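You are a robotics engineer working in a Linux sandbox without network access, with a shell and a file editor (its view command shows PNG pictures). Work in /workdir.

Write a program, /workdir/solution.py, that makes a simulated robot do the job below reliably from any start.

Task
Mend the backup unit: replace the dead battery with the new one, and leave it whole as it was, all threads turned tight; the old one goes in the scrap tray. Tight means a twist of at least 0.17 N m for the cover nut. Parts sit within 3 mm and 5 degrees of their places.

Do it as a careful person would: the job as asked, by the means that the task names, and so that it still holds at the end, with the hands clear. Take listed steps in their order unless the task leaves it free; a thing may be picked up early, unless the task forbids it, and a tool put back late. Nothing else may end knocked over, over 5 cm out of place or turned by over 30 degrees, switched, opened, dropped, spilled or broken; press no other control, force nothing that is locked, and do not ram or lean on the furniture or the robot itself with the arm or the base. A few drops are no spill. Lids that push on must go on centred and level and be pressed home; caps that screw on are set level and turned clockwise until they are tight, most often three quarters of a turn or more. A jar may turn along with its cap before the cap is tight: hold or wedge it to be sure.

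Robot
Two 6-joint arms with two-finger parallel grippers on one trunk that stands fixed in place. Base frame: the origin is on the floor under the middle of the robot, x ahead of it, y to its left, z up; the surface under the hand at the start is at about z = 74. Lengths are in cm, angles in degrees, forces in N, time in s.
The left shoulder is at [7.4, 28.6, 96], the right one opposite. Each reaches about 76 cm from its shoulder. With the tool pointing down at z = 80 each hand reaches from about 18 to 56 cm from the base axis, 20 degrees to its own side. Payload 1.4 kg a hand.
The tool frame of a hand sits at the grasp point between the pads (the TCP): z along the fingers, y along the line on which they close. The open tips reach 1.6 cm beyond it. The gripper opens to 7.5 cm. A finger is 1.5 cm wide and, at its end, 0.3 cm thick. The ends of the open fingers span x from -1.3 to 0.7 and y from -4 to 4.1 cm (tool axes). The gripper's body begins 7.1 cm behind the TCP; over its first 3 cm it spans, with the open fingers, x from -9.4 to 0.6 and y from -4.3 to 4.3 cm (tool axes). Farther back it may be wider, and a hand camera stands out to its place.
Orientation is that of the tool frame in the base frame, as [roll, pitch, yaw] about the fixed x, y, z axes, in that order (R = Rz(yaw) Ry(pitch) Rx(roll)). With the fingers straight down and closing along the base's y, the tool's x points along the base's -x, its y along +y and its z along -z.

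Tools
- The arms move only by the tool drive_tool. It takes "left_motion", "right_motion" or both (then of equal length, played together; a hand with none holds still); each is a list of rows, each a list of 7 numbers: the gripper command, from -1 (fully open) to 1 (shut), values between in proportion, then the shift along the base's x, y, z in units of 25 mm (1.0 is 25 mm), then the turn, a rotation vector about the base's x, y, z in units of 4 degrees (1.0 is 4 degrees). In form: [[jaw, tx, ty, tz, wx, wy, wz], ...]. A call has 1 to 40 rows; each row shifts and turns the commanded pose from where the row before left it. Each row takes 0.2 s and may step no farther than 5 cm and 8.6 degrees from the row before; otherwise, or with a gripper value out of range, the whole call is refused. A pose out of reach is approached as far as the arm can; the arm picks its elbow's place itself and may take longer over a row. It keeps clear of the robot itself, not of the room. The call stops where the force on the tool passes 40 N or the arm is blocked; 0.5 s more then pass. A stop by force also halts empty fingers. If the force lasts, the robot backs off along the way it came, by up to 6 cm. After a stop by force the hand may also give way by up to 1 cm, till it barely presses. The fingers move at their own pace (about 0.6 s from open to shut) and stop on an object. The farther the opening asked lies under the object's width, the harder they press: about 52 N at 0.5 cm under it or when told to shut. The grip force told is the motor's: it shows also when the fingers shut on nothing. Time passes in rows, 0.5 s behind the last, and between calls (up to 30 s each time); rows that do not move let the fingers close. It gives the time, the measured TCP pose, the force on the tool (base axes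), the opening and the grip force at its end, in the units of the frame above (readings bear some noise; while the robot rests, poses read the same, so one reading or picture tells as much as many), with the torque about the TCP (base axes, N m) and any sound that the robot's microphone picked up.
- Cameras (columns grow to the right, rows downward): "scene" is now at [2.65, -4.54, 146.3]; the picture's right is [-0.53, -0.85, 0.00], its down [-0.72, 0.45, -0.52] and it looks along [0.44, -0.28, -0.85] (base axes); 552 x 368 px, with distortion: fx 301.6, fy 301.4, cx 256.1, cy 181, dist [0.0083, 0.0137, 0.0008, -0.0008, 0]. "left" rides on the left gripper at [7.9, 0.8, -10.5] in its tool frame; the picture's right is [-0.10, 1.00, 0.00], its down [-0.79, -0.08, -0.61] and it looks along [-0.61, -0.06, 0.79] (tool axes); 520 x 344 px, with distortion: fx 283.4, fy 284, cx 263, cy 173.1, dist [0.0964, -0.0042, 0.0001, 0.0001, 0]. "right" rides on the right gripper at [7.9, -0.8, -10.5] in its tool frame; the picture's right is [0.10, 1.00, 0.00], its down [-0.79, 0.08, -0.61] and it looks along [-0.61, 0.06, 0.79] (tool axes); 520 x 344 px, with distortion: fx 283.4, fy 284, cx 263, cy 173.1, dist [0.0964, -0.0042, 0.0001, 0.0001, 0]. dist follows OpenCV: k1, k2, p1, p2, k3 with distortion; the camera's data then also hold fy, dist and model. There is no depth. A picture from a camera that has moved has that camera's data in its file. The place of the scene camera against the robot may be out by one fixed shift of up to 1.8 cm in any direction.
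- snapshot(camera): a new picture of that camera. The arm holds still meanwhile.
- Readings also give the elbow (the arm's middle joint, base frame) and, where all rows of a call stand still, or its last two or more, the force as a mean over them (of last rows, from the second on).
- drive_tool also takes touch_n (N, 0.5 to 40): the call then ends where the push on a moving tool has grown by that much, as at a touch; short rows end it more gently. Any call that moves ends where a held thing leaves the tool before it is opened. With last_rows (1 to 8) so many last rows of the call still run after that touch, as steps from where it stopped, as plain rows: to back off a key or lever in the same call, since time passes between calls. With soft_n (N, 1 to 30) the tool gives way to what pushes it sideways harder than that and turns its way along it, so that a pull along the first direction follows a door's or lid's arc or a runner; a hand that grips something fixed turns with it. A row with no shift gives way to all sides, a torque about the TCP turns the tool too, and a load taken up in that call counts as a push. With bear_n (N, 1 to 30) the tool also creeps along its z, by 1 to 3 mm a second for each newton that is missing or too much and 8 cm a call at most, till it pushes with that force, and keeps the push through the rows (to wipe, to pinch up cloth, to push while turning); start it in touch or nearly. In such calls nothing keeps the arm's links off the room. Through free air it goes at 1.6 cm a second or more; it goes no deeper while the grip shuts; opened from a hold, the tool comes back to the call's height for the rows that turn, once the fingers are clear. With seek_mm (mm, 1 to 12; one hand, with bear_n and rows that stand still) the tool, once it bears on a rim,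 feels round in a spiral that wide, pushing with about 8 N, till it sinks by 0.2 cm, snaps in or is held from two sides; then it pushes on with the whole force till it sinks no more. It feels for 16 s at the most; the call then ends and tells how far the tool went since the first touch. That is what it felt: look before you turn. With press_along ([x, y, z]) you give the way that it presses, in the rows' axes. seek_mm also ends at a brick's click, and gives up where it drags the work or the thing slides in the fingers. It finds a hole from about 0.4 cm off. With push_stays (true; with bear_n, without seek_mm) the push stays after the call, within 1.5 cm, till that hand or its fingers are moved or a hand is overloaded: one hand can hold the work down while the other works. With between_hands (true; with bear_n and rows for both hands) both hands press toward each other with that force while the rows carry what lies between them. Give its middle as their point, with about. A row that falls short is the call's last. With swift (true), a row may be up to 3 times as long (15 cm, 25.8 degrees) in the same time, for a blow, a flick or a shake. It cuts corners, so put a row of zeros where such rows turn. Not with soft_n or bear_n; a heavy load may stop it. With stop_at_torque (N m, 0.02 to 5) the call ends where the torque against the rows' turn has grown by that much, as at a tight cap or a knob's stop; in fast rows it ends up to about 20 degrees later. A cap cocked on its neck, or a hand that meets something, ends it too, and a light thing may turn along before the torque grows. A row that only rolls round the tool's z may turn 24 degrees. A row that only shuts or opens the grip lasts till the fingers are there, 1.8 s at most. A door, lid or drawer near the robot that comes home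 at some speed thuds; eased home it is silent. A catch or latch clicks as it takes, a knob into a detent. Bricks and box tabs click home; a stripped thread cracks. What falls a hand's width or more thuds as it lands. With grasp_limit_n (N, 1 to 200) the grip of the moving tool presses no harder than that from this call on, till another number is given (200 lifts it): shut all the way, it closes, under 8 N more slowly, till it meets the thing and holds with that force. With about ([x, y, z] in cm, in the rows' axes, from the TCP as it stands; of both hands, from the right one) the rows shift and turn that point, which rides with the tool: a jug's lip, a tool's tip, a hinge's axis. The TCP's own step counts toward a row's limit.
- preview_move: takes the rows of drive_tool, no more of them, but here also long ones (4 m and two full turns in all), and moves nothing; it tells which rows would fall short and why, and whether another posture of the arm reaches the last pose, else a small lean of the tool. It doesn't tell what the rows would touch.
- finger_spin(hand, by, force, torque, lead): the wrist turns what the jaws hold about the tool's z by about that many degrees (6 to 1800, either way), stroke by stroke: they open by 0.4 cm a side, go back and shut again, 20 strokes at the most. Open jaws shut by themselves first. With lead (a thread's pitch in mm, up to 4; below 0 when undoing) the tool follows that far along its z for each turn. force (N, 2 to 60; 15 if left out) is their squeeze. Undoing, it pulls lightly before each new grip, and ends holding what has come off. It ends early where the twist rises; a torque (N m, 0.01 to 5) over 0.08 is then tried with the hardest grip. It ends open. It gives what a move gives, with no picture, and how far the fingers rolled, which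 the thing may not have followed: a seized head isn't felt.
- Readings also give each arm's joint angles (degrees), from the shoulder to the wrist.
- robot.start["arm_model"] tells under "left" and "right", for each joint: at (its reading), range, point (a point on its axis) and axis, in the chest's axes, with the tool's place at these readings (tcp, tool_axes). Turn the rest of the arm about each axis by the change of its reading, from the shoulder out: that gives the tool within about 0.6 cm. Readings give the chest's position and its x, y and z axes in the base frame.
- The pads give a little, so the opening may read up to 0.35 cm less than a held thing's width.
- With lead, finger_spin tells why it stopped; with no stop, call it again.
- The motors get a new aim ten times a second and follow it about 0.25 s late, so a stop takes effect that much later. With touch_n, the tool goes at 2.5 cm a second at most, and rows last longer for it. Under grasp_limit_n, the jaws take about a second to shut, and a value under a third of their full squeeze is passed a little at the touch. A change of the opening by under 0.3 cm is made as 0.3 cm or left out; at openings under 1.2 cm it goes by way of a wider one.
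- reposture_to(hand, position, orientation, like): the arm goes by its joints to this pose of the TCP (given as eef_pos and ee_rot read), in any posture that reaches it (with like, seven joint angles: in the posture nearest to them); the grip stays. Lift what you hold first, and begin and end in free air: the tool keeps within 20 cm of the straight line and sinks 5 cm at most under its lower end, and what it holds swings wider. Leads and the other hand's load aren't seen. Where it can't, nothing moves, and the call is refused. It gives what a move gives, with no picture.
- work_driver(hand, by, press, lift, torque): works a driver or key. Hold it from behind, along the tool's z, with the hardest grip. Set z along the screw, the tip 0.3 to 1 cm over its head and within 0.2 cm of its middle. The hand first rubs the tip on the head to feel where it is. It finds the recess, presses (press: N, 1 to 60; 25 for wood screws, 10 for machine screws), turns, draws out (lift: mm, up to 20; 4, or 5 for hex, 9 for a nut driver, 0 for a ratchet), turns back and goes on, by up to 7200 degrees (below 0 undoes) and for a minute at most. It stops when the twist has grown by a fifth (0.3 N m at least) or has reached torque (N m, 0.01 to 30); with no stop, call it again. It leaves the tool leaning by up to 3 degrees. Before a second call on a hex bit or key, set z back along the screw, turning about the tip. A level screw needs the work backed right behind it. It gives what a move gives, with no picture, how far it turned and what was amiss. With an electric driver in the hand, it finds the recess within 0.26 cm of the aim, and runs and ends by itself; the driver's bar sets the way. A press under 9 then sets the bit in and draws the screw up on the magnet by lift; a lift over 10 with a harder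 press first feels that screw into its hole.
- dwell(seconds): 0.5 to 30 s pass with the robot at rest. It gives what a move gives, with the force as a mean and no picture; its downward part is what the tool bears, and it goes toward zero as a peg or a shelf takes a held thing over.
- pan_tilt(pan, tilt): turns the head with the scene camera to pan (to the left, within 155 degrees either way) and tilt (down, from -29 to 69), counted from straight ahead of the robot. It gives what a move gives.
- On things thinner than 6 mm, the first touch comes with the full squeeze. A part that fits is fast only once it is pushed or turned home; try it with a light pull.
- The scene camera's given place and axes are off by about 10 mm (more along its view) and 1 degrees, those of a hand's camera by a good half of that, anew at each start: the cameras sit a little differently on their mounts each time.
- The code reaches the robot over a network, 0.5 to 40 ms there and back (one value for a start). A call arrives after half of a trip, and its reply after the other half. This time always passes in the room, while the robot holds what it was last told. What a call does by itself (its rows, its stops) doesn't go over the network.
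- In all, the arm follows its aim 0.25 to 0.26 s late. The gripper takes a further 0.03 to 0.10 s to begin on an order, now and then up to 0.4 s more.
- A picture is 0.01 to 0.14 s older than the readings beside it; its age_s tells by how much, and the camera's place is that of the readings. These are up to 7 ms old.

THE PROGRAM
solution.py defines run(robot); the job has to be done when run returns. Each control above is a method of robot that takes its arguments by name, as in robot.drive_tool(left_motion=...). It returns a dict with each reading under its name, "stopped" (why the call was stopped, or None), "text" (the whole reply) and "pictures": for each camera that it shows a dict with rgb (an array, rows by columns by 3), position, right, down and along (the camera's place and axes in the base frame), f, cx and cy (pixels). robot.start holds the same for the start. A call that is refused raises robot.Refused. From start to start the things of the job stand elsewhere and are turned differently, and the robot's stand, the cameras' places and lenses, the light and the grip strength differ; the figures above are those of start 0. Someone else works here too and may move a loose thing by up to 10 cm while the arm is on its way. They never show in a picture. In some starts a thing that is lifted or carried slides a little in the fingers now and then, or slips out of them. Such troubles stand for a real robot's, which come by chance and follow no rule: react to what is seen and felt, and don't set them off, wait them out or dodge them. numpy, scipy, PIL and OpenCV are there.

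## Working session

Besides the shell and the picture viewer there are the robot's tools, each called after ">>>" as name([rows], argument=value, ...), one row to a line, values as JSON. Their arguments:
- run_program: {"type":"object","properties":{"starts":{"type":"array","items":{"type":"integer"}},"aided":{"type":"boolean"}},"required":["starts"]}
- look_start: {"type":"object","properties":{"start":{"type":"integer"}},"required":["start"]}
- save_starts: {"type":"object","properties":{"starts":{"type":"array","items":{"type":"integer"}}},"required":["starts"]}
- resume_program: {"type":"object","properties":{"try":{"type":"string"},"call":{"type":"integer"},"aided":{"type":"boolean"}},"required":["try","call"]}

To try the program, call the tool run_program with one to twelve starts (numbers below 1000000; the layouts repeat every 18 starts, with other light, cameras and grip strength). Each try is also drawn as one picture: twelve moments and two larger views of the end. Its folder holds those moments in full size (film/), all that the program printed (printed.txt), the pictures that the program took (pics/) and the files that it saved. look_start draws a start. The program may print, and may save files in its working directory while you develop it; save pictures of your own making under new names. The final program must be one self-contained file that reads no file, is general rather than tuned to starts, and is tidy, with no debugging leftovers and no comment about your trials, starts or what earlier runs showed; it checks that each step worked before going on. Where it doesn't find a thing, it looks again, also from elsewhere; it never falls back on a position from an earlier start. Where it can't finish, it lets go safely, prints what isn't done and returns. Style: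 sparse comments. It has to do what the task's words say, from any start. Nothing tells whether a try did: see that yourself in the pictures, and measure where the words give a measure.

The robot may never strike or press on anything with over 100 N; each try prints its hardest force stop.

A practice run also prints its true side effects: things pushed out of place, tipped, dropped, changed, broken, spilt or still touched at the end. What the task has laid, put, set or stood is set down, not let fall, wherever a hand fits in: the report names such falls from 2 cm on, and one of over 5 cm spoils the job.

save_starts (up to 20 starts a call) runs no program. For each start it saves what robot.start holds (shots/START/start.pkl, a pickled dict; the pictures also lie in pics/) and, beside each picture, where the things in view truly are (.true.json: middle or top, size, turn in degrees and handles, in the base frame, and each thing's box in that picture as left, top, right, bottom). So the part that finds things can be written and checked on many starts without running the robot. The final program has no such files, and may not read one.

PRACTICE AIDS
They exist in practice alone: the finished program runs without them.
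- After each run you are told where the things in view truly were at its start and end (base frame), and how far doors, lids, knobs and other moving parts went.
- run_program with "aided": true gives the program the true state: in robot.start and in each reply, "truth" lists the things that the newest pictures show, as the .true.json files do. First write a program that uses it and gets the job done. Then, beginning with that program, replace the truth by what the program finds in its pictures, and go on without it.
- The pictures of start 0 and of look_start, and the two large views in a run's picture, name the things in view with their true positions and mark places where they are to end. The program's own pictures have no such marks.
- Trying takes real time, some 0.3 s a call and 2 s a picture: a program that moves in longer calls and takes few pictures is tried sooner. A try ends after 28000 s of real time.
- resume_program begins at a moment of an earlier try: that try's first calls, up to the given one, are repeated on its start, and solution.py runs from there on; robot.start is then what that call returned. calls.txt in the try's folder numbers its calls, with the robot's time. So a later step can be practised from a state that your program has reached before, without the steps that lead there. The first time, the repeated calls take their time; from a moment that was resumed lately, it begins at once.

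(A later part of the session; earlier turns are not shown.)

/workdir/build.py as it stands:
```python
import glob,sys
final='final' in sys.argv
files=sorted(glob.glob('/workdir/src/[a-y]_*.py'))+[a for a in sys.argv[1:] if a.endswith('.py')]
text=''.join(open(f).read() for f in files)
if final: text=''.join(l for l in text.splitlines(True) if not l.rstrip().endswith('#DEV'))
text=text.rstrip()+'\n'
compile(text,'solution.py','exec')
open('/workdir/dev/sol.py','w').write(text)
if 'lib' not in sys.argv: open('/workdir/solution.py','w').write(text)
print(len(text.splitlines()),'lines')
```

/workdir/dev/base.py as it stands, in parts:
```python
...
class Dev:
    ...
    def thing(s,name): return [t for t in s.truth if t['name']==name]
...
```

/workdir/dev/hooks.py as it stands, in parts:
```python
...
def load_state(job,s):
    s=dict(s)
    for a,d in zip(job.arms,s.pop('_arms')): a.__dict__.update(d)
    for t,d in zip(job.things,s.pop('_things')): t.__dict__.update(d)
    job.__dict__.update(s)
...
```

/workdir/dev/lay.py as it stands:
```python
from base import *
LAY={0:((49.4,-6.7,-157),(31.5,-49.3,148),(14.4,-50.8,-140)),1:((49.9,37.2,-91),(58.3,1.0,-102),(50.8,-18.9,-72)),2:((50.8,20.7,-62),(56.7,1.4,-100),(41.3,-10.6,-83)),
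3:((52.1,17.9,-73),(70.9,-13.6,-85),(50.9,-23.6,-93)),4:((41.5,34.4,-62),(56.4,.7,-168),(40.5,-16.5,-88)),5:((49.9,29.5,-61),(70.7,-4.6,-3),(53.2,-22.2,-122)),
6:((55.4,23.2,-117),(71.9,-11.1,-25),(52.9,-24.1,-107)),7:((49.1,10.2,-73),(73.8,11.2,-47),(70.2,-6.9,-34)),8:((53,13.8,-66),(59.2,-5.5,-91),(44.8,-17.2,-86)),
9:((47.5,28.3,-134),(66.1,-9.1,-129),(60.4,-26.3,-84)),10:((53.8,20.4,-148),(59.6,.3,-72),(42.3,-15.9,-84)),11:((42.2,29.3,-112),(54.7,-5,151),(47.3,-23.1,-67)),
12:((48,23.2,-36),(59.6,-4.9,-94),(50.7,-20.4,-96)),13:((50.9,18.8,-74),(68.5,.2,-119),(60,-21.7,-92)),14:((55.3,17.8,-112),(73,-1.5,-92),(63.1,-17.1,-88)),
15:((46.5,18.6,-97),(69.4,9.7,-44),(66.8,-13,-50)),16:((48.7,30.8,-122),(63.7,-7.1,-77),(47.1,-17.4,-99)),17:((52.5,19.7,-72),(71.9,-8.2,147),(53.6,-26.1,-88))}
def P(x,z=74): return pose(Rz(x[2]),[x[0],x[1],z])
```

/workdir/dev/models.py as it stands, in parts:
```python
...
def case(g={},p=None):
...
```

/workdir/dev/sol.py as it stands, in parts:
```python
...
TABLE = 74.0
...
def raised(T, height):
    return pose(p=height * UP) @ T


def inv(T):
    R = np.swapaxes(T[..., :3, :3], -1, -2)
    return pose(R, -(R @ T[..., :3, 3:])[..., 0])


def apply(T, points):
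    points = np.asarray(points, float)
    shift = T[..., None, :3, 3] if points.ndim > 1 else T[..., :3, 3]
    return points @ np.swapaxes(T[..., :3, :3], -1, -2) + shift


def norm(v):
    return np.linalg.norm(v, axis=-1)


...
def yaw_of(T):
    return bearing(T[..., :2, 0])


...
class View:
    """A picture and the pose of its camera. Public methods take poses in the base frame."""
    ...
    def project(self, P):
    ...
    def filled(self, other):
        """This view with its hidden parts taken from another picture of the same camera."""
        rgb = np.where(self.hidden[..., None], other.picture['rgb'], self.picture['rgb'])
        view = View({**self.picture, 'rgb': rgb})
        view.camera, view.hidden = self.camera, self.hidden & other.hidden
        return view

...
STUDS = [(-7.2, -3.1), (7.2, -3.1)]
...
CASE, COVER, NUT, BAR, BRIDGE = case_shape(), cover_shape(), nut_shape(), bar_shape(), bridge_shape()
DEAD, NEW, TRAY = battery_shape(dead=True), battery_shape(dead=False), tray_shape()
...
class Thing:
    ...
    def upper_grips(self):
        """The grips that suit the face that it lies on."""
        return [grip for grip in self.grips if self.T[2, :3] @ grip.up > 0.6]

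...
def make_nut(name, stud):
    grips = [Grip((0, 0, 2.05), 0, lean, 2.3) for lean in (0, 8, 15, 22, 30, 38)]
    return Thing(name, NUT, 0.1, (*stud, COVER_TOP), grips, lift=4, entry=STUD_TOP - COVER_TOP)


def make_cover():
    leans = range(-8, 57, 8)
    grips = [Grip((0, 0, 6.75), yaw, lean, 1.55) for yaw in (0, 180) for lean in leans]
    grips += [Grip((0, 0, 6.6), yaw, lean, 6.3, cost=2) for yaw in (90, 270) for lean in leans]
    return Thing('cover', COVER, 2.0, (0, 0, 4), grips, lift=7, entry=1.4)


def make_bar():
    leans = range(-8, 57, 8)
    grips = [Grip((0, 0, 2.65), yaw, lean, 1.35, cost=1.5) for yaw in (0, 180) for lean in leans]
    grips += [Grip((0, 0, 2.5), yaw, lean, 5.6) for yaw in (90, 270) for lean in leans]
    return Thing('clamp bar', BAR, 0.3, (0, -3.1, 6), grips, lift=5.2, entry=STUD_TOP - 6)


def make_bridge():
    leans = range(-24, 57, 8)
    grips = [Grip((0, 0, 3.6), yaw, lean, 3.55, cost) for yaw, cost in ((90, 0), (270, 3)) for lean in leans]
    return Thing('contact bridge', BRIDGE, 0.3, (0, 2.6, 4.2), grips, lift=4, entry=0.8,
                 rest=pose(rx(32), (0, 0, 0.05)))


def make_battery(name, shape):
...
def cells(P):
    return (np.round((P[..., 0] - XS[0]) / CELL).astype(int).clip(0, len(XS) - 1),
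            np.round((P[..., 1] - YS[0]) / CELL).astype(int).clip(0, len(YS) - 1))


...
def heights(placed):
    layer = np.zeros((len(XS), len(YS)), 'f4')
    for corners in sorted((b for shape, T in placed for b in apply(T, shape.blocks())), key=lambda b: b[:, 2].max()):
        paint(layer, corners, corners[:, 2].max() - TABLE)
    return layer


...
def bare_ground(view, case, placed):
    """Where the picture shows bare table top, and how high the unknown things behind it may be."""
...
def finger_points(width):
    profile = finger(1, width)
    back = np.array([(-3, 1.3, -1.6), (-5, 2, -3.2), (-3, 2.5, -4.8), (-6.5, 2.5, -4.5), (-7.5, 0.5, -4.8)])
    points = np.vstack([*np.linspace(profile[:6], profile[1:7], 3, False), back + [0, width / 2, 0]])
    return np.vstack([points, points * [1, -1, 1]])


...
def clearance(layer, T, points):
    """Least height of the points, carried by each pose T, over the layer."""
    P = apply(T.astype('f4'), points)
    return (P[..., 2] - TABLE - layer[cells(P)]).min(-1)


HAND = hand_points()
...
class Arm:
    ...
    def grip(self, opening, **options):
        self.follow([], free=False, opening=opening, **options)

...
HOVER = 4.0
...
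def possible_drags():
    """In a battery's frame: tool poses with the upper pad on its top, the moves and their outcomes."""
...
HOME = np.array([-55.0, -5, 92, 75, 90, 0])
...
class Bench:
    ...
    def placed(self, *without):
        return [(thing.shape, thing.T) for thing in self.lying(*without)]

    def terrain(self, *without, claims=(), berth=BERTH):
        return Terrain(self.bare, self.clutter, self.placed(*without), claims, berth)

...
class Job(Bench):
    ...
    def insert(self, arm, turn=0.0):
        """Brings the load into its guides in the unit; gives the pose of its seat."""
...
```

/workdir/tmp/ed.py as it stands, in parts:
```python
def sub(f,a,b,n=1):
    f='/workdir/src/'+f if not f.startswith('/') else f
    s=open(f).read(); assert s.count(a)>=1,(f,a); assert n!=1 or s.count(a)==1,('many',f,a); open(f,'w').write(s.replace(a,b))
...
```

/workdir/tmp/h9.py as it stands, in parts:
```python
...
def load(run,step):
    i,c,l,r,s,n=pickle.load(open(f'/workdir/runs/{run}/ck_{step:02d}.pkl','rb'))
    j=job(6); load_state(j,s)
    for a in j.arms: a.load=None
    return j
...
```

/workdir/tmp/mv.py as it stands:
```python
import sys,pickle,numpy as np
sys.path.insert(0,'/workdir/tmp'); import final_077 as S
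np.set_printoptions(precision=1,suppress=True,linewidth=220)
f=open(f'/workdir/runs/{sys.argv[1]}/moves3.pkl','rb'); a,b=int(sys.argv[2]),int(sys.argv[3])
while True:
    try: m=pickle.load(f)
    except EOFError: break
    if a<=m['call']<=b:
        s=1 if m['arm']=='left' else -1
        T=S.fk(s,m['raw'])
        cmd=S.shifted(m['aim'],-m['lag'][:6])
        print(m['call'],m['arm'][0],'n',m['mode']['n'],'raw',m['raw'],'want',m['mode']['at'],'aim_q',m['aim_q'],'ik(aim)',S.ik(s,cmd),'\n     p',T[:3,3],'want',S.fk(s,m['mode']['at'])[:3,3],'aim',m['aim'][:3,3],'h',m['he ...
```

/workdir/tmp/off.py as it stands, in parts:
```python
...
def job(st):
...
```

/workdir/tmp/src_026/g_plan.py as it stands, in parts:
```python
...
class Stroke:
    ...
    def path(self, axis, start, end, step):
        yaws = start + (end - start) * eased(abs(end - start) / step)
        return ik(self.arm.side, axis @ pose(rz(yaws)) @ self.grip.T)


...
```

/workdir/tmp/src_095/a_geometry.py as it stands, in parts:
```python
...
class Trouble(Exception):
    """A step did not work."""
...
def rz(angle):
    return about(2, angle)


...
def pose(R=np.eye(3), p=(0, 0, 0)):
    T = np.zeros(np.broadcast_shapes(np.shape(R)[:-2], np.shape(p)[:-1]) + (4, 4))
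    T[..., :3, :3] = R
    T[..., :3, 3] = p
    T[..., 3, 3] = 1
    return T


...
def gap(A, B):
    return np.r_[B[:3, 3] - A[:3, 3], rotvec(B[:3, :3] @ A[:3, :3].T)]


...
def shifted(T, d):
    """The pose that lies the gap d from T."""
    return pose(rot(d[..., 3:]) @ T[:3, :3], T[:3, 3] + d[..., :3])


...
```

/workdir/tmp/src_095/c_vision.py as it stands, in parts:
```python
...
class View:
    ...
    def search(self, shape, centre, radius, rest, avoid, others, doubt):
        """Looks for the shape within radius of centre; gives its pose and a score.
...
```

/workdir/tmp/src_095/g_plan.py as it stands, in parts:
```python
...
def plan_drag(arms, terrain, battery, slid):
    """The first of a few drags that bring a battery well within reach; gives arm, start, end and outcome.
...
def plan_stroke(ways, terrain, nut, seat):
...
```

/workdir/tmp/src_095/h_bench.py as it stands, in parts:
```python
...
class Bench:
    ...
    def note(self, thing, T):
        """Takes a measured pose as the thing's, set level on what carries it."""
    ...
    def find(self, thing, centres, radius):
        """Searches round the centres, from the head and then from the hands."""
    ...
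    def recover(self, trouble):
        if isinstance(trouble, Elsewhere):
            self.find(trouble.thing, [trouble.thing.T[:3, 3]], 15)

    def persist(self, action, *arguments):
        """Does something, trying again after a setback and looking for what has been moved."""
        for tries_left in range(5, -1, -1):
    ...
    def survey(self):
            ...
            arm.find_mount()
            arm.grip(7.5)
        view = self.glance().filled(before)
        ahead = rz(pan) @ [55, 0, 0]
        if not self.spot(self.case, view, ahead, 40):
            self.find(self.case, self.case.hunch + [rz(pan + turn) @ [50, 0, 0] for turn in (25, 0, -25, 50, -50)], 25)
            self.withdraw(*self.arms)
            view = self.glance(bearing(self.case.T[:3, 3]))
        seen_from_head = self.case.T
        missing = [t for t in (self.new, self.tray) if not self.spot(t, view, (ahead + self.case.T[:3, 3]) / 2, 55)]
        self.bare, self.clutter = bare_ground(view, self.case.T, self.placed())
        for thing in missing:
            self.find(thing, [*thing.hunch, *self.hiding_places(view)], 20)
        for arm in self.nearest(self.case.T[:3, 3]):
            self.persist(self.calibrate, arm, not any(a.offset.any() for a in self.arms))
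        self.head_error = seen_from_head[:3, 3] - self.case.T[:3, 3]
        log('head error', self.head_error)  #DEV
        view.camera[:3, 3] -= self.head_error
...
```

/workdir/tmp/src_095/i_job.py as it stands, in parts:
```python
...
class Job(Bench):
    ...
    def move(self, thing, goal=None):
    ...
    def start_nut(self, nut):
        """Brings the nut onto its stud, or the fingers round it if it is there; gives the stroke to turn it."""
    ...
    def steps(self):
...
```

```bash
cd /workdir/tmp && cat off.py; cat > k1.py <<'E'
from off import *
import sol
ims=[]
for r in ('096_start745','094_start709'):
    j=job(7); load_state(j,pickle.load(open(f'/workdir/runs/{r}/ck_01.pkl','rb'))[4])
    ter=j.terrain(j.new)
    print(r,j.new.T[:3,3],yaw_of(j.new.T))
    for arm in j.arms:
        rows=[]
        for g in j.new.upper_grips():
            T=j.new.T[None]@g.T
            room=min(arm.room(T)[0],arm.room(raised(T,HOVER))[0])
            rows.append((room,g.T[0,3],g.lean,g.skew,clearance(ter.wide,T,HAND)[0],clearance(ter.tight,T,finger_points(g.opening+1))[0]))
        rows.sort(reverse=True)
        for x in rows[:6]: print(arm.name,np.round(x,1))
    n=0
    for arm in j.arms:
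        for starts,moves,outcomes in possible_drags():
            S=j.new.T@starts; room=np.minimum(arm.room(S),arm.room(raised(S,HOVER)))
            k=np.argsort(-room)[:4]
            print(arm.name,'drag room',room[k].round(1),clearance(ter.wide,S[k],HAND).round(1),clearance(ter.tight,S[k],finger_points(5.5)).round(1))
    im=np.zeros(j.bare.shape+(3,),'u1'); im[j.bare]=(0,140,0); im[...,2]=(j.clutter*9).clip(0,255)+40*(j.clutter>0); im[...,0]=(heights(j.placed())>0)*255
    ims.append(cv2.resize(im[::-1,::-1][:, 60:260],None,fx=3,fy=3,interpolation=cv2.INTER_NEAREST))
cv2.imwrite('a.png',np.hstack(ims))
E
python k1.py
```

```text
from mv import *
from lay import LAY
import sol
sol.log=lambda *a:None
class A(Arm):
    def __init__(s,n):
        s.name=n; s.side=1 if n=='left' else -1; s.offset=np.zeros(6); s.play=np.zeros(6); s.base=np.eye(4); s.load=None; s.raw=HOME
def view(st):
    if st in (0,1,3,6,7,9,13,16): return snap(f'20:{st}:3')
    if st in (4,12): return snap(f'26:{st}:1')
    v=View(pickle.load(open(f'/workdir/runs/006_start{st}/snap005.pkl','rb'))['pic'])
    v.hide([np.array([[x,s*y,z] for x in (14,34) for y in (38,47) for z in (101,125)],float) for s in (1,-1)]); return v
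def job(st):
    j=Job.__new__(Job); j.arms=[A('left'),A('right')]
    j.case,j.tray=Thing('backup unit',CASE),Thing('scrap tray',TRAY)
    j.nuts=[make_nut(f'{side} nut',stud) for side,stud in zip(('left','right'),STUDS)]
    j.cover,j.bar,j.bridge=make_cover(),make_bar(),make_bridge(); j.dead,j.new=make_battery('dead battery',DEAD),make_battery('new battery',NEW)
    for p in (*j.nuts,j.cover,j.bar,j.bridge,j.dead): p.inside=True
    j.things=[j.case,j.tray,*j.nuts,j.cover,j.bar,j.bridge,j.dead,j.new]
    U,N,Tr=(standing(*p) for p in LAY[st]); j.note(j.case,U); j.new.T=N; j.tray.T=Tr
    f=f'/workdir/tmp/ground{st}.pkl'
    if not os.path.exists(f):
        v=view(st); T,s=v.search(CLOSED,U[:3,3],5,np.eye(4),(),(),(.5,1,1)); v.camera[:3,3]-=T[:3,3]-U[:3,3]
        pickle.dump(bare_ground(v,j.placed()),open(f,'wb'))
    j.bare,j.clutter=pickle.load(open(f,'rb')); return jTraceback (most recent call last):
  File "/workdir/tmp/k1.py", line 1, in <module>
    from off import *
  File "/workdir/tmp/off.py", line 1, in <module>
    from mv import *
  File "/workdir/tmp/mv.py", line 4, in <module>
    f=open(f'/workdir/runs/{sys.argv[1]}/moves3.pkl','rb'); a,b=int(sys.argv[2]),int(sys.argv[3])
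                            ~~~~~~~~^^^
IndexError: list index out of range
```

View /workdir/tmp/a.png

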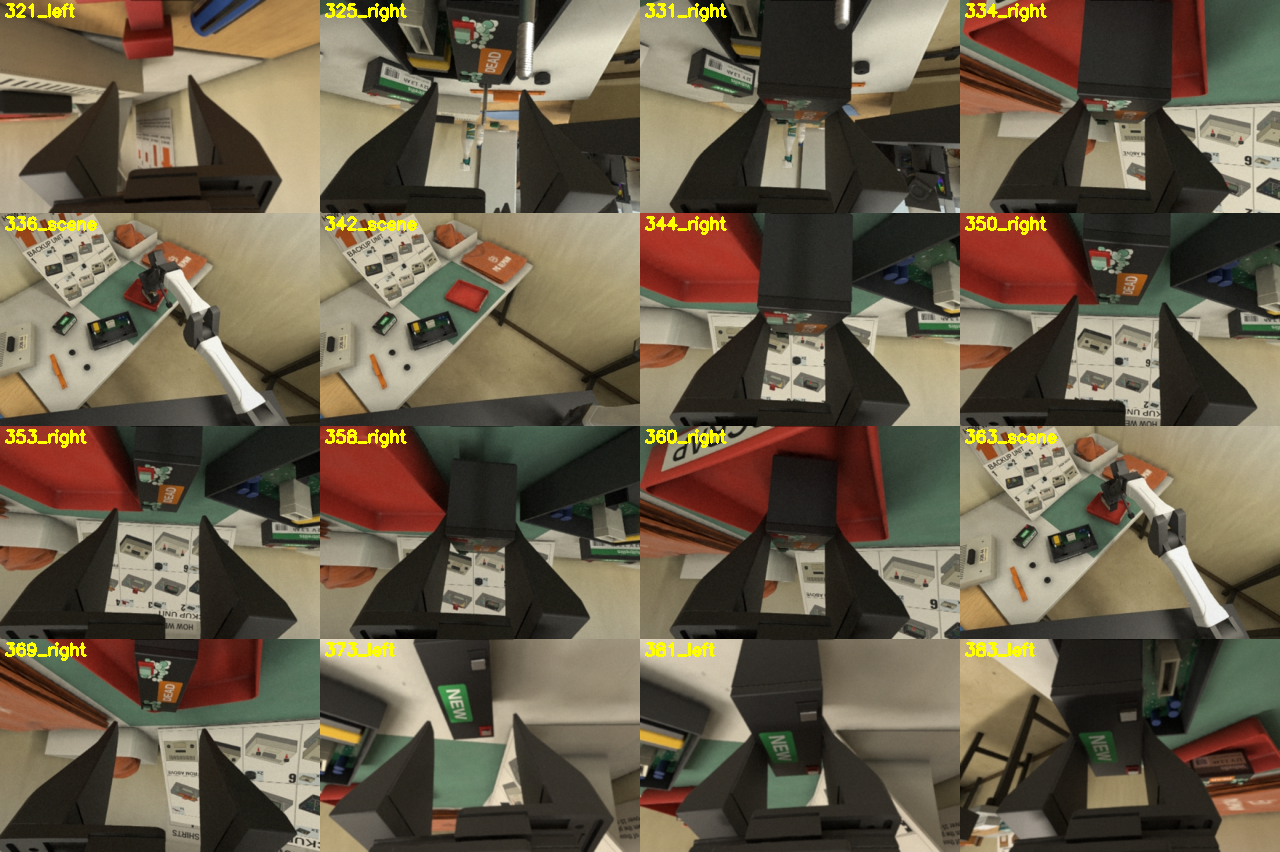

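```bash
cd /workdir/tmp && cat > kb.py <<'E'
import sys,os,glob,pickle,time
sys.path.insert(0,'/workdir/dev')
import sol
from sol import *
from hooks import load_state, show_route
sol.log=lambda *a:None
np.set_printoptions(precision=2,suppress=True,linewidth=200)
class A(Arm):
    def __init__(s,n):
        s.name=n; s.side=1 if n=='left' else -1; s.offset=np.zeros(6); s.play=np.zeros(6); s.base=np.eye(4); s.load=None; s.raw=HOME
def job(r,k=1):
    j=Job.__new__(Job); j.arms=[A('left'),A('right')]
    j.case,j.tray=Thing('backup unit',CASE),Thing('scrap tray',TRAY)
    j.nuts=[make_nut(f'{side} nut',stud) for side,stud in zip(('left','right'),STUDS)]
    j.cover,j.bar,j.bridge=make_cover(),make_bar(),make_bridge(); j.dead,j.new=make_battery('dead battery',DEAD),make_battery('new battery',NEW)
    j.things=[j.case,j.tray,*j.nuts,j.cover,j.bar,j.bridge,j.dead,j.new]
    load_state(j,pickle.load(open(f'/workdir/runs/{r}/ck_{k:02d}.pkl','rb'))[4]); return j
E
sed -i 's/^from off import \*/from kb import */; s/j=job(7); load_state.*/j=job(r)/' k1.py; rm a.png; python k1.py
```

```text
096_start745 [74.24 11.49 74.  ] -46.79750224355854
left [14.2 -3.  60.   0.  -1.3  3.8]
left [-3.4 -3.  40.  24.   4.1  1.2]
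left [-9.1 -1.5 60.   0.  -1.1  3.8]
left [-10.3  -3.   55.    0.    0.    3.7]
left [-14.3   0.   60.    0.    0.2   3.8]
left [-15.4  -1.5  55.    0.    0.3   3.7]
right [-76.6  -3.   30.   24.    6.3   1.1]
right [-77.   -3.   40.   24.    4.1   1.2]
right [-77.5   0.   40.   24.    4.1   1.2]
right [-78.1   0.   30.   24.    5.7   1.1]
right [-78.7   3.   40.   24.    4.1   1.2]
right [-78.9  -3.    0.   24.    7.6   1.2]
left drag room [41.4 41.4 37.2 35.6] [-2.6 -3.2 -0.8 -1.5] [1.3 1.6 1.6 1.6]
left drag room [36.4 35.1 30.1 25.2] [-0.8 -2.9 -2.  -3.2] [1.6 1.3 1.6 1.6]
left drag room [ -9.  -21.4 -34.7 -37.6] [-1.1 -1.1 -1.4 -0. ] [-1.1 -1.1 -1.7 -1.1]
left drag room [-160.  -192.8 -212.  -221.3] [-10.1 -12.4 -12.4 -12.4] [ 1.2  0.  -1.9 -0.5]
right drag room [  2.9 -10.6 -10.9 -10.9] [-5.8 -1.1 -4.9 -4.9] [1.3 1.6 1.6 1.6]
right drag room [ -63.7  -86.3  -87.9 -113.9] [-3.2 -4.4 -3.2 -0.8] [1.6 1.3 1.6 1.6]
right drag room [-13.1 -17.  -18.  -18.6] [-1.4 -0.   0.4 -1.1] [-1.7 -1.1 -1.6 -1.1]
right drag room [-132.1 -162.1 -170.  -190.7] [ 0.4  0.4 -0.5  0.4] [-1.3 -1.3  0.   1.6]
094_start709 [74.37 11.36 74.  ] -46.62106773480505
left [13.5 -3.  60.   0.   0.7  3.8]
left [-8.9 -3.  40.  24.   4.1  1.2]
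left [-9.5 -1.5 60.   0.   0.7  3.8]
left [-10.6  -3.   55.    0.    2.    3.7]
left [-14.7   0.   60.    0.    0.7   3.8]
left [-15.8  -1.5  55.    0.    2.    3.7]
right [-76.8  -3.   30.   24.    6.3   1.1]
right [-77.1  -3.   40.   24.    4.1   1.2]
right [-77.6   0.   40.   24.    4.1   1.2]
right [-78.4   0.   30.   24.    5.7   1.1]
right [-78.9   3.   40.   24.    4.1   0.9]
right [-79.1  -3.    0.   24.    7.6   1.2]
left drag room [41.5 41.  36.7 35.4] [-3.2 -2.  -0.8 -1.5] [1.6 1.3 1.6 1.6]
left drag room [36.2 34.7 29.7 25.4] [-0.8 -2.  -0.8 -3.2] [1.6 1.3 1.6 1.6]
left drag room [ -9.7 -21.6 -35.7 -38.5] [-1.1 -1.1 -1.4 -0. ] [-1.1 -1.1 -1.7 -1.4]
left drag room [-160.1 -192.9 -212.1 -221.6] [ -8.1  -9.9 -10.4 -10.3] [1.6 1.6 1.6 1.6]
right drag room [  2.2 -10.7 -10.9 -11. ] [-4.4 -1.1 -3.2 -4.9] [1.3 1.6 1.6 1.6]
right drag room [ -63.7  -86.2  -87.9 -113.9] [-3.2 -4.4 -3.2 -0.8] [1.6 1.3 1.6 1.6]
right drag room [-13.2 -17.1 -18.2 -18.7] [-1.4 -0.   0.4 -1.1] [-1.7 -1.4 -1.6 -1.1]
right drag room [-132.7 -162.8 -170.9 -191.3] [ 0.4  0.4 -0.5  0.4] [-1.3 -1.3 -2.   1.6]
```

View /workdir/tmp/a.png

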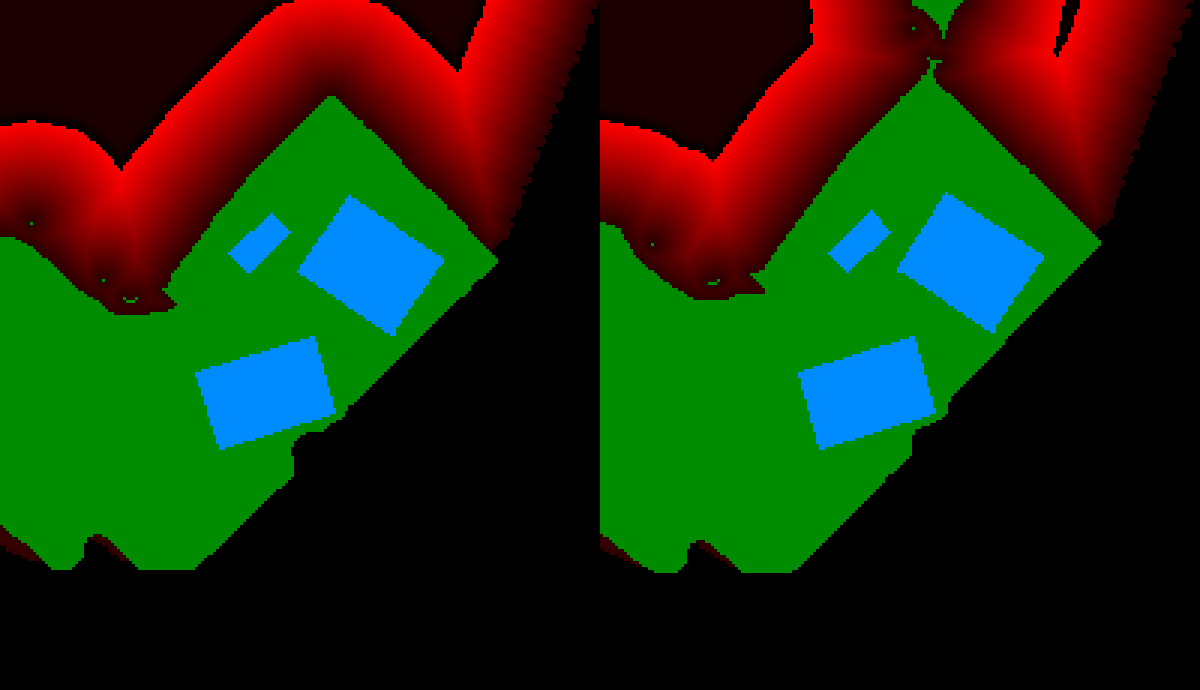

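```bash
cd /workdir/tmp && cat > k2.py <<'E'
from kb import *
ims=[]
for r in ('096_start745','094_start709'):
    j=job(r); s=pickle.load(open(f'/workdir/runs/{r}/snap001.pkl','rb'))
    v=View(s['pic']); v.camera=s['camera'].copy(); v.camera[:3,3]-=j.head_error
    xs,ys=np.arange(45,100,.1),np.arange(-5,50,.1)
    P=np.stack(np.meshgrid(xs,ys,[TABLE],indexing='ij'),-1)[:,:,0]
    uv=v.project(apply(inv(v.camera),P.reshape(-1,3))).reshape(*P.shape[:2],2).astype('f4')
    im=cv2.remap(s['pic']['rgb'][...,::-1].copy(),uv[...,0],uv[...,1],cv2.INTER_CUBIC)
    c=(j.clutter[cells(P)]>0).astype('u1'); im[cv2.morphologyEx(c,cv2.MORPH_GRADIENT,np.ones((2,2)))>0]=(0,0,255)
    g=[g for g in j.new.upper_grips() if g.T[0,3]==-3 and g.lean==60 and not g.skew]
    g=max(g,key=lambda g:j.arms[0].room(j.new.T@g.T))
    H=apply(j.new.T@g.T,HAND)
    for berth in (1.5,.5,0):
        ter=j.terrain(j.new,berth=berth); d=H[:,2]-TABLE-ter.wide[cells(H)]; k=d.argmin(); print(r,berth,d[k],H[k],HAND[k])
    for p in H:
        if p[2]<TABLE+8: cv2.circle(im,(int((p[1]+5)*10),int((p[0]-45)*10)),2,(255,0,0) if p[2]>TABLE+4 else (0,255,255),-1)
    ims.append(im[::-1,::-1])
cv2.imwrite('a.png',np.hstack(ims))
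E
python k2.py
```

```text
096_start745 1.5 -1.2604463118048699 [63.83 25.79 75.6 ] [  9.7   2.2 -11.2]
096_start745 0.5 -0.1004464643927605 [63.83 25.79 75.6 ] [  9.7   2.2 -11.2]
096_start745 0 0.6195536238221138 [63.83 25.79 75.6 ] [  9.7   2.2 -11.2]
094_start709 1.5 0.6995536071328132 [60.72 22.61 75.6 ] [  9.7  -2.2 -11.2]
094_start709 0.5 1.2995535713700264 [60.72 22.61 75.6 ] [  9.7  -2.2 -11.2]
094_start709 0 1.5995535832909553 [60.72 22.61 75.6 ] [  9.7  -2.2 -11.2]
```

View /workdir/tmp/a.png

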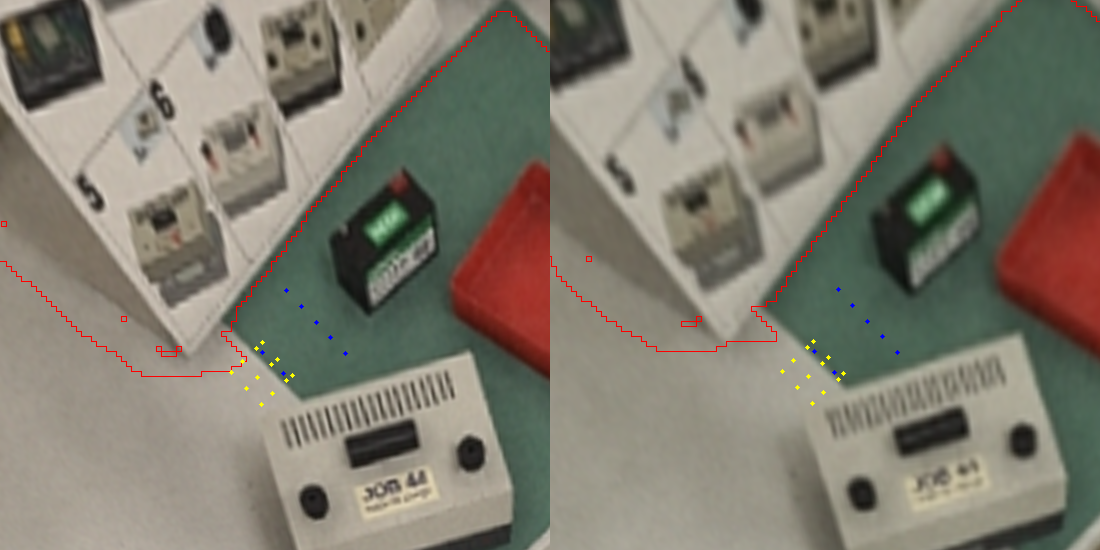

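```bash
cd /workdir/tmp && cat > k3.py <<'E'
from kb import *
import re
rows=[]
for d in sorted(sum((glob.glob(f'/workdir/runs/{a}_*') for a in ('069','076','088','094','096')),[])):
    L=open(d+'/log.txt').read().splitlines()[:80]
    s=pickle.load(open(d+'/snap001.pkl','rb')); eye=s['camera'][:3,3]
    got={}
    for l in L:
        m=re.search(r'spot (backup unit|new battery|scrap tray) [\d.]+ \(array\(\[(.*?)\]\).*err \[(.*)\]',l)
        if m and m[1] not in got and int(l.split()[0])<20: got[m[1]]=np.array(m[2].split(','),float),np.array(m[3].split(),float)[:3]
    if len(got)<3: continue
    h=pickle.load(open(d+'/ck_01.pkl','rb'))[4]['head_error']
    h3=np.r_[h[:2],got['backup unit'][0][2]-74]
    def plane(p,e): return e[:2]-e[2]*(p[:2]-eye[:2])/(p[2]-eye[2])
    rows.append([[norm(plane(p,e-c)) for p,e in got.values()] for c in (0*h,h,h3)])
rows=np.array(rows); print(len(rows)); print('mean\n',rows.mean(0),'\nmax\n',rows.max(0))
E
python k3.py; grep -n "head_error" ../src/*.py; sed -n '/    def search/,/^    def [a-r]/p' ../src/c_vision.py
```

```text
47
mean
 [[1.9  2.16 2.72]
 [0.6  0.98 1.58]
 [0.23 0.52 1.26]] 
max
 [[ 3.96  5.62 14.98]
 [ 2.12  2.89 14.81]
 [ 0.77  1.4  14.94]]
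../src/h_bench.py:31:        self.head_error = np.zeros(3)
../src/h_bench.py:152:        view.camera[:3, 3] -= self.head_error
../src/h_bench.py:339:        self.head_error = seen_from_head[:3, 3] - self.case.T[:3, 3]
../src/h_bench.py:340:        log('head error', self.head_error)  #DEV
../src/h_bench.py:341:        view.camera[:3, 3] -= self.head_error
../src/h_bench.py:344:                thing.T = pose(p=-self.head_error) @ thing.T
    def search(self, shape, centre, radius, rest, avoid, others, doubt):
        """Looks for the shape within radius of centre; gives its pose and a score.

        rest is its pose over the table, doubt the spread of that in height and tilt."""
        corners = apply(rest, shape.blocks().reshape(-1, 3))
        half = 1.15 * norm(corners[:, :2]).max() + 0.5
        cell, top = max(half / 32, radius / 220), TABLE + np.percentile(corners[:, 2], 70)
        small, large = (np.arange(-n, n + 1) * cell for n in (int(half / cell), int((half + radius) / cell)))
        image, shown = self.flat(centre[0] + large, centre[1] + large, top)
        if shown.sum() < 50:
            return None, 0.0
        image = np.where(shown[..., None], image - np.median(image[shown], 0), 0).astype('f4')
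        x, y = combos(small, small)
        eye = self.camera[:3, 3]
        rays = unit(np.c_[x + centre[0], y + centre[1], 0 * x + top] - eye)
        yaws, scores = np.arange(0, 360, 8 if half > 3 else 360), []
        for yaw in yaws:
            colour = cast([(shape, pose(p=-eye) @ standing(*centre[:2], yaw) @ rest)], rays)[1]
            colour = colour.reshape(len(small), len(small), 3)
            use = cv2.dilate(np.isfinite(colour[..., 0]).astype('f4'), np.ones((7, 7)))
            a = cv2.GaussianBlur(expected(colour), (0, 0), 0.7)
            a = (a - a[use > 0].mean(0)) * use[..., None]
            sums = [cv2.matchTemplate(c, use, cv2.TM_CCORR) for c in (*cv2.split(image), (image ** 2).sum(2))]
            variance = sums[3] - sum(s * s for s in sums[:3]) / use.sum()
            scores.append(2 * cv2.matchTemplate(image, a, cv2.TM_CCORR) / (variance + (a * a).sum()))
        scores, found = np.array(scores), []
        places = centre[:2] + (np.indices(scores[0].shape).transpose(1, 2, 0) - len(scores[0]) // 2) * cell
        scores[:, norm(places - centre[:2]) > radius] = -1
        for place in avoid:
            scores[:, norm(places - place[:2]) < 2.5] = -1
        for _ in range(9 if half > 3 else 3):
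            k, i, j = np.unravel_index(scores.argmax(), scores.shape)
            alike = np.cos(np.radians(yaws - yaws[k])) > 0.6
            scores[alike[:, None, None] & (norm(places - places[i, j]) < 0.66 * half)] = -1
            match = self.track(shape, standing(*places[i, j], yaws[k]) @ rest, (2 * cell, 2 * cell, *doubt, 5), others)
            score = self.likeness(shape, match.T, others, True) * min(1, 0.5 + match.fit)
            found.append((match.T, score + max(match.fit - 0.7, 0) * (match.count > 60)))
        return max(found, key=lambda f: f[1])

    def fit_fingers(self, width, given):
```

```bash
cd /workdir && grep -n "class Trouble" -A22 src/a_geometry.py; cat tmp/ed.py; grep -n "raise Trouble" src/*.py | cut -c1-150
```

```text
18:class Trouble(Exception):
19-    """A step did not work."""
20-
21-
22-class Stuck(Exception):
23-    """An arm keeps running into something; it is not safe to go on."""
24-
25-
26-class Elsewhere(Trouble):
27-    """A thing is not where it was thought to be."""
28-
29-    def __init__(self, thing):
30-        super().__init__(f'the {thing.name} is not where it was')
31-        self.thing = thing
32-
33-
34-# ---------------------------------------------------------------- geometry
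35-
36-def rot(vector):
37-    return Rotation.from_rotvec(vector, degrees=True).as_matrix()
38-
39-
40-def rotvec(R):
def sub(f,a,b,n=1):
    f='/workdir/src/'+f if not f.startswith('/') else f
    s=open(f).read(); assert s.count(a)>=1,(f,a); assert n!=1 or s.count(a)==1,('many',f,a); open(f,'w').write(s.replace(a,b))
def cut(f,a,b,new):
    """replace from the start of a up to (not including) b"""
    f='/workdir/src/'+f
    s=open(f).read(); assert s.count(a)==1,(f,a,s.count(a)); i=s.index(a); j=s.index(b,i+len(a)) if b else len(s); open(f,'w').write(s[:i]+new+s[j:])
src/e_ground.py:62:        raise Trouble('the bench is not seen')
src/f_arm.py:21:            raise Trouble(f'{name} was refused ({refusal})') from refusal
src/f_arm.py:153:            raise Trouble(f'the {self.name} arm does not reach')
src/g_plan.py:203:    raise Trouble(f'the {battery.name} is out of reach')
src/g_plan.py:246:        raise Trouble(f'no arm can turn the {nut.name}')
src/h_bench.py:87:                raise Trouble(f'the {arm.name} arm has no free way')
src/h_bench.py:93:        raise Trouble(f'the {arm.name} arm is held up')
src/h_bench.py:113:            raise Trouble(f'the {arm.name} arm does not reach')
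src/h_bench.py:261:        raise Trouble(f'the {thing.name} is not found')
src/i_job.py:40:            raise Trouble(f'the {thing.name} has moved')
src/i_job.py:46:            raise Trouble(f'the {thing.name} is out of reach')
src/i_job.py:54:            raise Trouble(f'the fingers are held off the {thing.name}')
src/i_job.py:67:            raise Trouble(f'the {thing.name} was missed')
src/i_job.py:106:            raise Trouble(f'the place for the {thing.name} is out of reach')
src/i_job.py:151:                raise Trouble(f'the seat of the {thing.name} is out of reach')
src/i_job.py:176:        raise Trouble(f'the {thing.name} does not go in')
src/i_job.py:189:            raise Trouble(f'the {thing.name} does not go home')
src/i_job.py:253:            raise Trouble(f'the {thing.name} is not fitted') from trouble
src/i_job.py:273:        raise Trouble(f'there is no way to move the {thing.name}')
src/i_job.py:343:            raise Trouble('the new battery is out of reach')
src/i_job.py:368:                raise Trouble(f'the {nut.name} does not come off')
src/i_job.py:434:            raise Trouble(f'the {nut.name} does not run down') from trouble
src/i_job.py:436:            raise Trouble(f'the {nut.name} does not get tight')
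```

```bash
cd /workdir/tmp && cat > k4.py <<'E'
from ed import *
sub('a_geometry.py','''class Elsewhere(Trouble):''','''class Cramped(Trouble):
    """No move is found that keeps clear of everything."""


class Elsewhere(Trouble):''')
sub('g_plan.py',"raise Trouble(f'the {battery.name} is out of reach')","raise Cramped(f'the {battery.name} is out of reach')")
sub('i_job.py',"raise Trouble(f'there is no way to move the {thing.name}')","raise Cramped(f'there is no way to move the {thing.name}')")
sub('h_bench.py','''            self.find(trouble.thing, [trouble.thing.T[:3, 3]], 15)
''','''            self.find(trouble.thing, [trouble.thing.T[:3, 3]], 15)
        elif isinstance(trouble, Cramped):  # the outline of unknown things errs on the safe side
            self.clutter = (self.clutter - 0.6).clip(0)
''')
sub('h_bench.py',"        seen_from_head = self.case.T\n","        seen_from_head = np.r_[self.case.T[:2, 3], self.case.hunch[0][2]]\n")
sub('h_bench.py',"self.head_error = seen_from_head[:3, 3] - self.case.T[:3, 3]","self.head_error = seen_from_head - self.case.T[:3, 3]")
sub('h_bench.py',"thing.T = pose(p=-self.head_error) @ thing.T","thing.T = pose(p=self.head_error * [-1, -1, 0]) @ thing.T")
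E
python k4.py && cd .. && python build.py lib && cd tmp && cat > k5.py <<'E'
# dry run: python k5.py part/parts mode
from kb import *
import re
LOG=[]
sol.log=lambda *a:LOG.append(' '.join(str(x) for x in a))
class Dry(Job):
    def jitter(s,T,k=1): return pose(p=np.r_[s.rng.normal(0,.3*k,2),0])@T@pose(rz(s.rng.normal(0,1.0*k)))
    def carry(s,thing,leg,goal):
        s.legs+=1; s.leans.append(leg.grip.lean); leg.arm.load=None; thing.claims=[]
        if leg.final and goal is s.case: thing.inside=True; s.note(s.case,s.jitter(s.case.T,.3))
        else: thing.inside=False; s.note(thing,s.jitter(leg.target))
    def draw_nearer(s):
        after=plan_drag(s.arms,s.terrain(s.new),s.new,())[3]; s.drags+=1
        s.new.T=s.jitter(shifted(s.new.T,.8*gap(s.new.T,after)),1.5)
    def unscrew(s,nut):
        st=plan_stroke(itertools.product(s.arms,nut.grips),s.terrain(nut),nut,nut.T)
        nut.inside=False; st.arm.load,st.arm.hold=nut,st.grip; s.move(nut)
    def take(s,thing,arm,grip): raise StopIteration
    def screw(s,nut):
        try: s.start_nut(nut)
        except StopIteration: nut.inside=True; s.note(s.case,s.case.T)
    def survey(s): pass
    def withdraw(s,*a): pass
def prep(d,shift=None):
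    j=job(os.path.basename(d)); j.__class__=Dry
    z=next(np.array(m[1].split(','),float)[2] for l in open(d+'/log.txt') if (m:=re.search(r'spot backup unit [\d.]+ \(array\(\[(.*?)\]\)',l)))
    s=pickle.load(open(d+'/snap001.pkl','rb')); v=View(s['pic']); v.camera=s['camera'].copy()
    v.hidden=np.unpackbits(s['hidden'])[:v.hidden.size].reshape(v.hidden.shape).astype(v.hidden.dtype)
    s0=pickle.load(open(d+'/snap000.pkl','rb')); v0=View(s0['pic']); v0.hidden=np.unpackbits(s0['hidden'])[:v.hidden.size].reshape(v.hidden.shape).astype(v.hidden.dtype)
    v=v.filled(v0); v.camera[:3,3]-=np.r_[j.head_error[:2],z-74]
    if shift is not None: v.camera[:3,3]+=shift
    if sys.argv[2]!='old': j.bare,j.clutter=bare_ground(v,j.case.T,j.placed())
    j.rng=np.random.default_rng(1); j.legs=j.drags=0; j.leans=[]; LOG.clear(); return j
def dry(j,n=99):
    for name,*step in j.steps()[:n]:
        try: j.persist(*step)
        except Trouble as e: return f'FAIL {name}: {e}'
    return ''
if __name__=='__main__':
    a,b=map(int,sys.argv[1].split('/'))
    D=sorted(sum((glob.glob(f'/workdir/runs/{a}_*') for a in sys.argv[3:]),[]),reverse=True)
    for d in D[a::b]:
        t=time.time(); j=prep(d); out=dry(j); st=int(d.split('start')[1])
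        print(st,st%18,'legs',j.legs,'drags',j.drags,'leans',*j.leans,'t%.0f'%(time.time()-t),out,[l for l in LOG if 'TROUBLE' in l],flush=True)
E
export OMP_NUM_THREADS=1 OPENBLAS_NUM_THREADS=1; (python k5.py 0/1 old 096 & python k5.py 0/1 new 096; wait)
```

```text
2185 lines
745 7 legs 11 drags 0 leans 60 15 30 24 16 16 40 20 16 16 24 t14  []
745 7 legs 11 drags 0 leans 60 15 30 24 16 16 40 20 16 16 24 t15  ['TROUBLE the new battery is out of reach']
```

```bash
cd /workdir/tmp && export OMP_NUM_THREADS=1 OPENBLAS_NUM_THREADS=1; (timeout 540 python k5.py 0/2 new 094 088 076 069 > k5a.txt & timeout 540 python k5.py 1/2 new 094 088 076 069 > k5b.txt; wait); sort -k2,2n k5a.txt k5b.txt
```

```text
180 0 legs 10 drags 0 leans 38 15 24 32 8 10 10 8 32 24 t2  []
612 0 legs 10 drags 0 leans 38 15 24 32 8 10 10 8 32 24 t2  []
181 1 legs 11 drags 0 leans 40 15 15 32 16 8 40 10 8 16 32 t13  []
703 1 legs 11 drags 0 leans 40 15 15 32 16 8 40 10 8 16 32 t18  []
309 3 legs 12 drags 1 leans 40 15 30 48 24 24 20 48 20 24 24 48 t14  []
327 3 legs 12 drags 1 leans 40 15 30 48 24 16 20 48 20 16 24 48 t17  []
615 3 legs 12 drags 1 leans 40 15 30 40 24 16 20 48 20 16 24 40 t16  []
705 3 legs 13 drags 1 leans 40 15 30 40 48 8 40 40 20 8 32 32 40 t15  []
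706 4 legs 11 drags 0 leans 40 15 15 32 24 8 20 10 8 24 32 t14  []
311 5 legs 12 drags 0 leans 55 15 15 40 16 8 20 20 20 8 16 40 t13  []
617 5 legs 12 drags 0 leans 55 15 15 40 40 16 20 20 20 16 40 40 t12  []
312 6 legs 12 drags 0 leans 60 30 15 48 24 16 20 10 20 16 24 48 t11  []
618 6 legs 12 drags 0 leans 60 30 15 48 24 16 20 10 20 16 24 48 t11  []
708 6 legs 12 drags 0 leans 60 30 15 48 24 16 20 10 20 16 24 48 t14  []
313 7 legs 11 drags 0 leans 60 15 30 24 16 16 48 20 16 16 24 t16  []
619 7 legs 11 drags 0 leans 60 15 30 24 16 16 48 20 16 16 24 t18  []
637 7 legs 11 drags 0 leans 60 15 38 24 16 16 48 20 16 16 24 t14  []
709 7 legs 11 drags 0 leans 60 15 38 24 16 16 48 20 16 16 24 t18  []
170 8 legs 11 drags 0 leans 40 15 38 32 24 24 40 20 24 24 32 t15  []
314 8 legs 11 drags 0 leans 40 15 38 32 24 24 40 20 24 24 32 t21  []
620 8 legs 11 drags 0 leans 40 15 38 32 24 24 40 20 16 24 32 t20  []
171 9 legs 12 drags 0 leans 40 15 15 40 24 8 20 30 10 8 24 40 t15  []
711 9 legs 12 drags 0 leans 40 15 15 40 16 8 20 30 10 8 16 40 t16  []
172 10 legs 11 drags 0 leans 15 38 15 24 16 16 20 10 16 8 24 t9  []
316 10 legs 11 drags 0 leans 15 38 15 24 16 16 20 10 16 16 24 t11  []
622 10 legs 11 drags 0 leans 15 38 15 24 16 16 20 10 16 16 24 t12  []
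712 10 legs 11 drags 0 leans 15 38 15 24 16 16 20 10 16 16 24 t11  []
173 11 legs 11 drags 0 leans 15 15 40 16 8 10 10 40 8 16 40 t16  []
174 12 legs 12 drags 0 leans 48 15 30 32 24 16 20 30 20 16 24 32 t13  []
714 12 legs 12 drags 0 leans 48 15 30 24 16 8 20 30 20 8 24 24 t18  []
175 13 legs 12 drags 0 leans 40 15 15 32 16 8 30 30 10 8 16 32 t15  []
301 13 legs 12 drags 0 leans 40 15 15 32 16 8 40 30 10 8 8 32 t11  []
625 13 legs 12 drags 0 leans 40 15 15 24 16 16 30 30 10 16 16 24 t15  []
176 14 legs 12 drags 2 leans 55 30 15 48 48 24 20 55 20 24 48 48 t12  []
302 14 legs 12 drags 2 leans 55 30 15 40 40 24 20 55 20 24 40 40 t12  []
320 14 legs 12 drags 2 leans 55 30 15 48 32 24 20 55 20 24 32 48 t14  []
626 14 legs 12 drags 2 leans 55 30 15 48 40 24 20 55 20 24 40 48 t16  []
716 14 legs 12 drags 2 leans 55 30 15 56 40 24 20 55 20 24 40 56 t12  []
177 15 legs 11 drags 0 leans 48 15 15 32 8 8 40 10 8 8 32 t9  []
627 15 legs 11 drags 0 leans 48 15 15 8 16 8 40 10 8 16 8 t14  []
178 16 legs 11 drags 0 leans 15 15 15 40 24 8 40 10 8 24 40 t10  []
718 16 legs 11 drags 0 leans 15 15 15 40 16 8 40 10 8 16 40 t14  []
179 17 legs 13 drags 1 leans 55 15 15 32 8 24 40 20 10 24 8 8 32 t13  []
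305 17 legs 12 drags 1 leans 55 15 15 32 32 24 20 20 10 16 32 32 t16  []
323 17 legs 12 drags 1 leans 55 15 15 32 24 16 40 20 10 16 24 32 t15  []
629 17 legs 12 drags 1 leans 55 15 15 32 32 24 40 20 10 24 32 32 t15  []
```

```bash
cd /workdir && python build.py final && cp solution.py tmp/final_097.py && awk 'length>120' solution.py | wc -l; grep -c "DEV\|hooks" solution.py; diff tmp/final_095.py solution.py
```

```text
2127 lines
0
0
24a25,28
> class Cramped(Trouble):
>     """No move is found that keeps clear of everything."""
> 
> 
1287c1291
<     raise Trouble(f'the {battery.name} is out of reach')
---
>     raise Cramped(f'the {battery.name} is out of reach')
1590a1595,1596
>         elif isinstance(trouble, Cramped):  # the outline of unknown things errs on the safe side
>             self.clutter = (self.clutter - 0.6).clip(0)
1653c1659
<         seen_from_head = self.case.T
---
>         seen_from_head = np.r_[self.case.T[:2, 3], self.case.hunch[0][2]]
1660c1666
<         self.head_error = seen_from_head[:3, 3] - self.case.T[:3, 3]
---
>         self.head_error = seen_from_head - self.case.T[:3, 3]
1664c1670
<                 thing.T = pose(p=-self.head_error) @ thing.T
---
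>                 thing.T = pose(p=self.head_error * [-1, -1, 0]) @ thing.T
1932c1938
<         raise Trouble(f'there is no way to move the {thing.name}')
---
>         raise Cramped(f'there is no way to move the {thing.name}')
```

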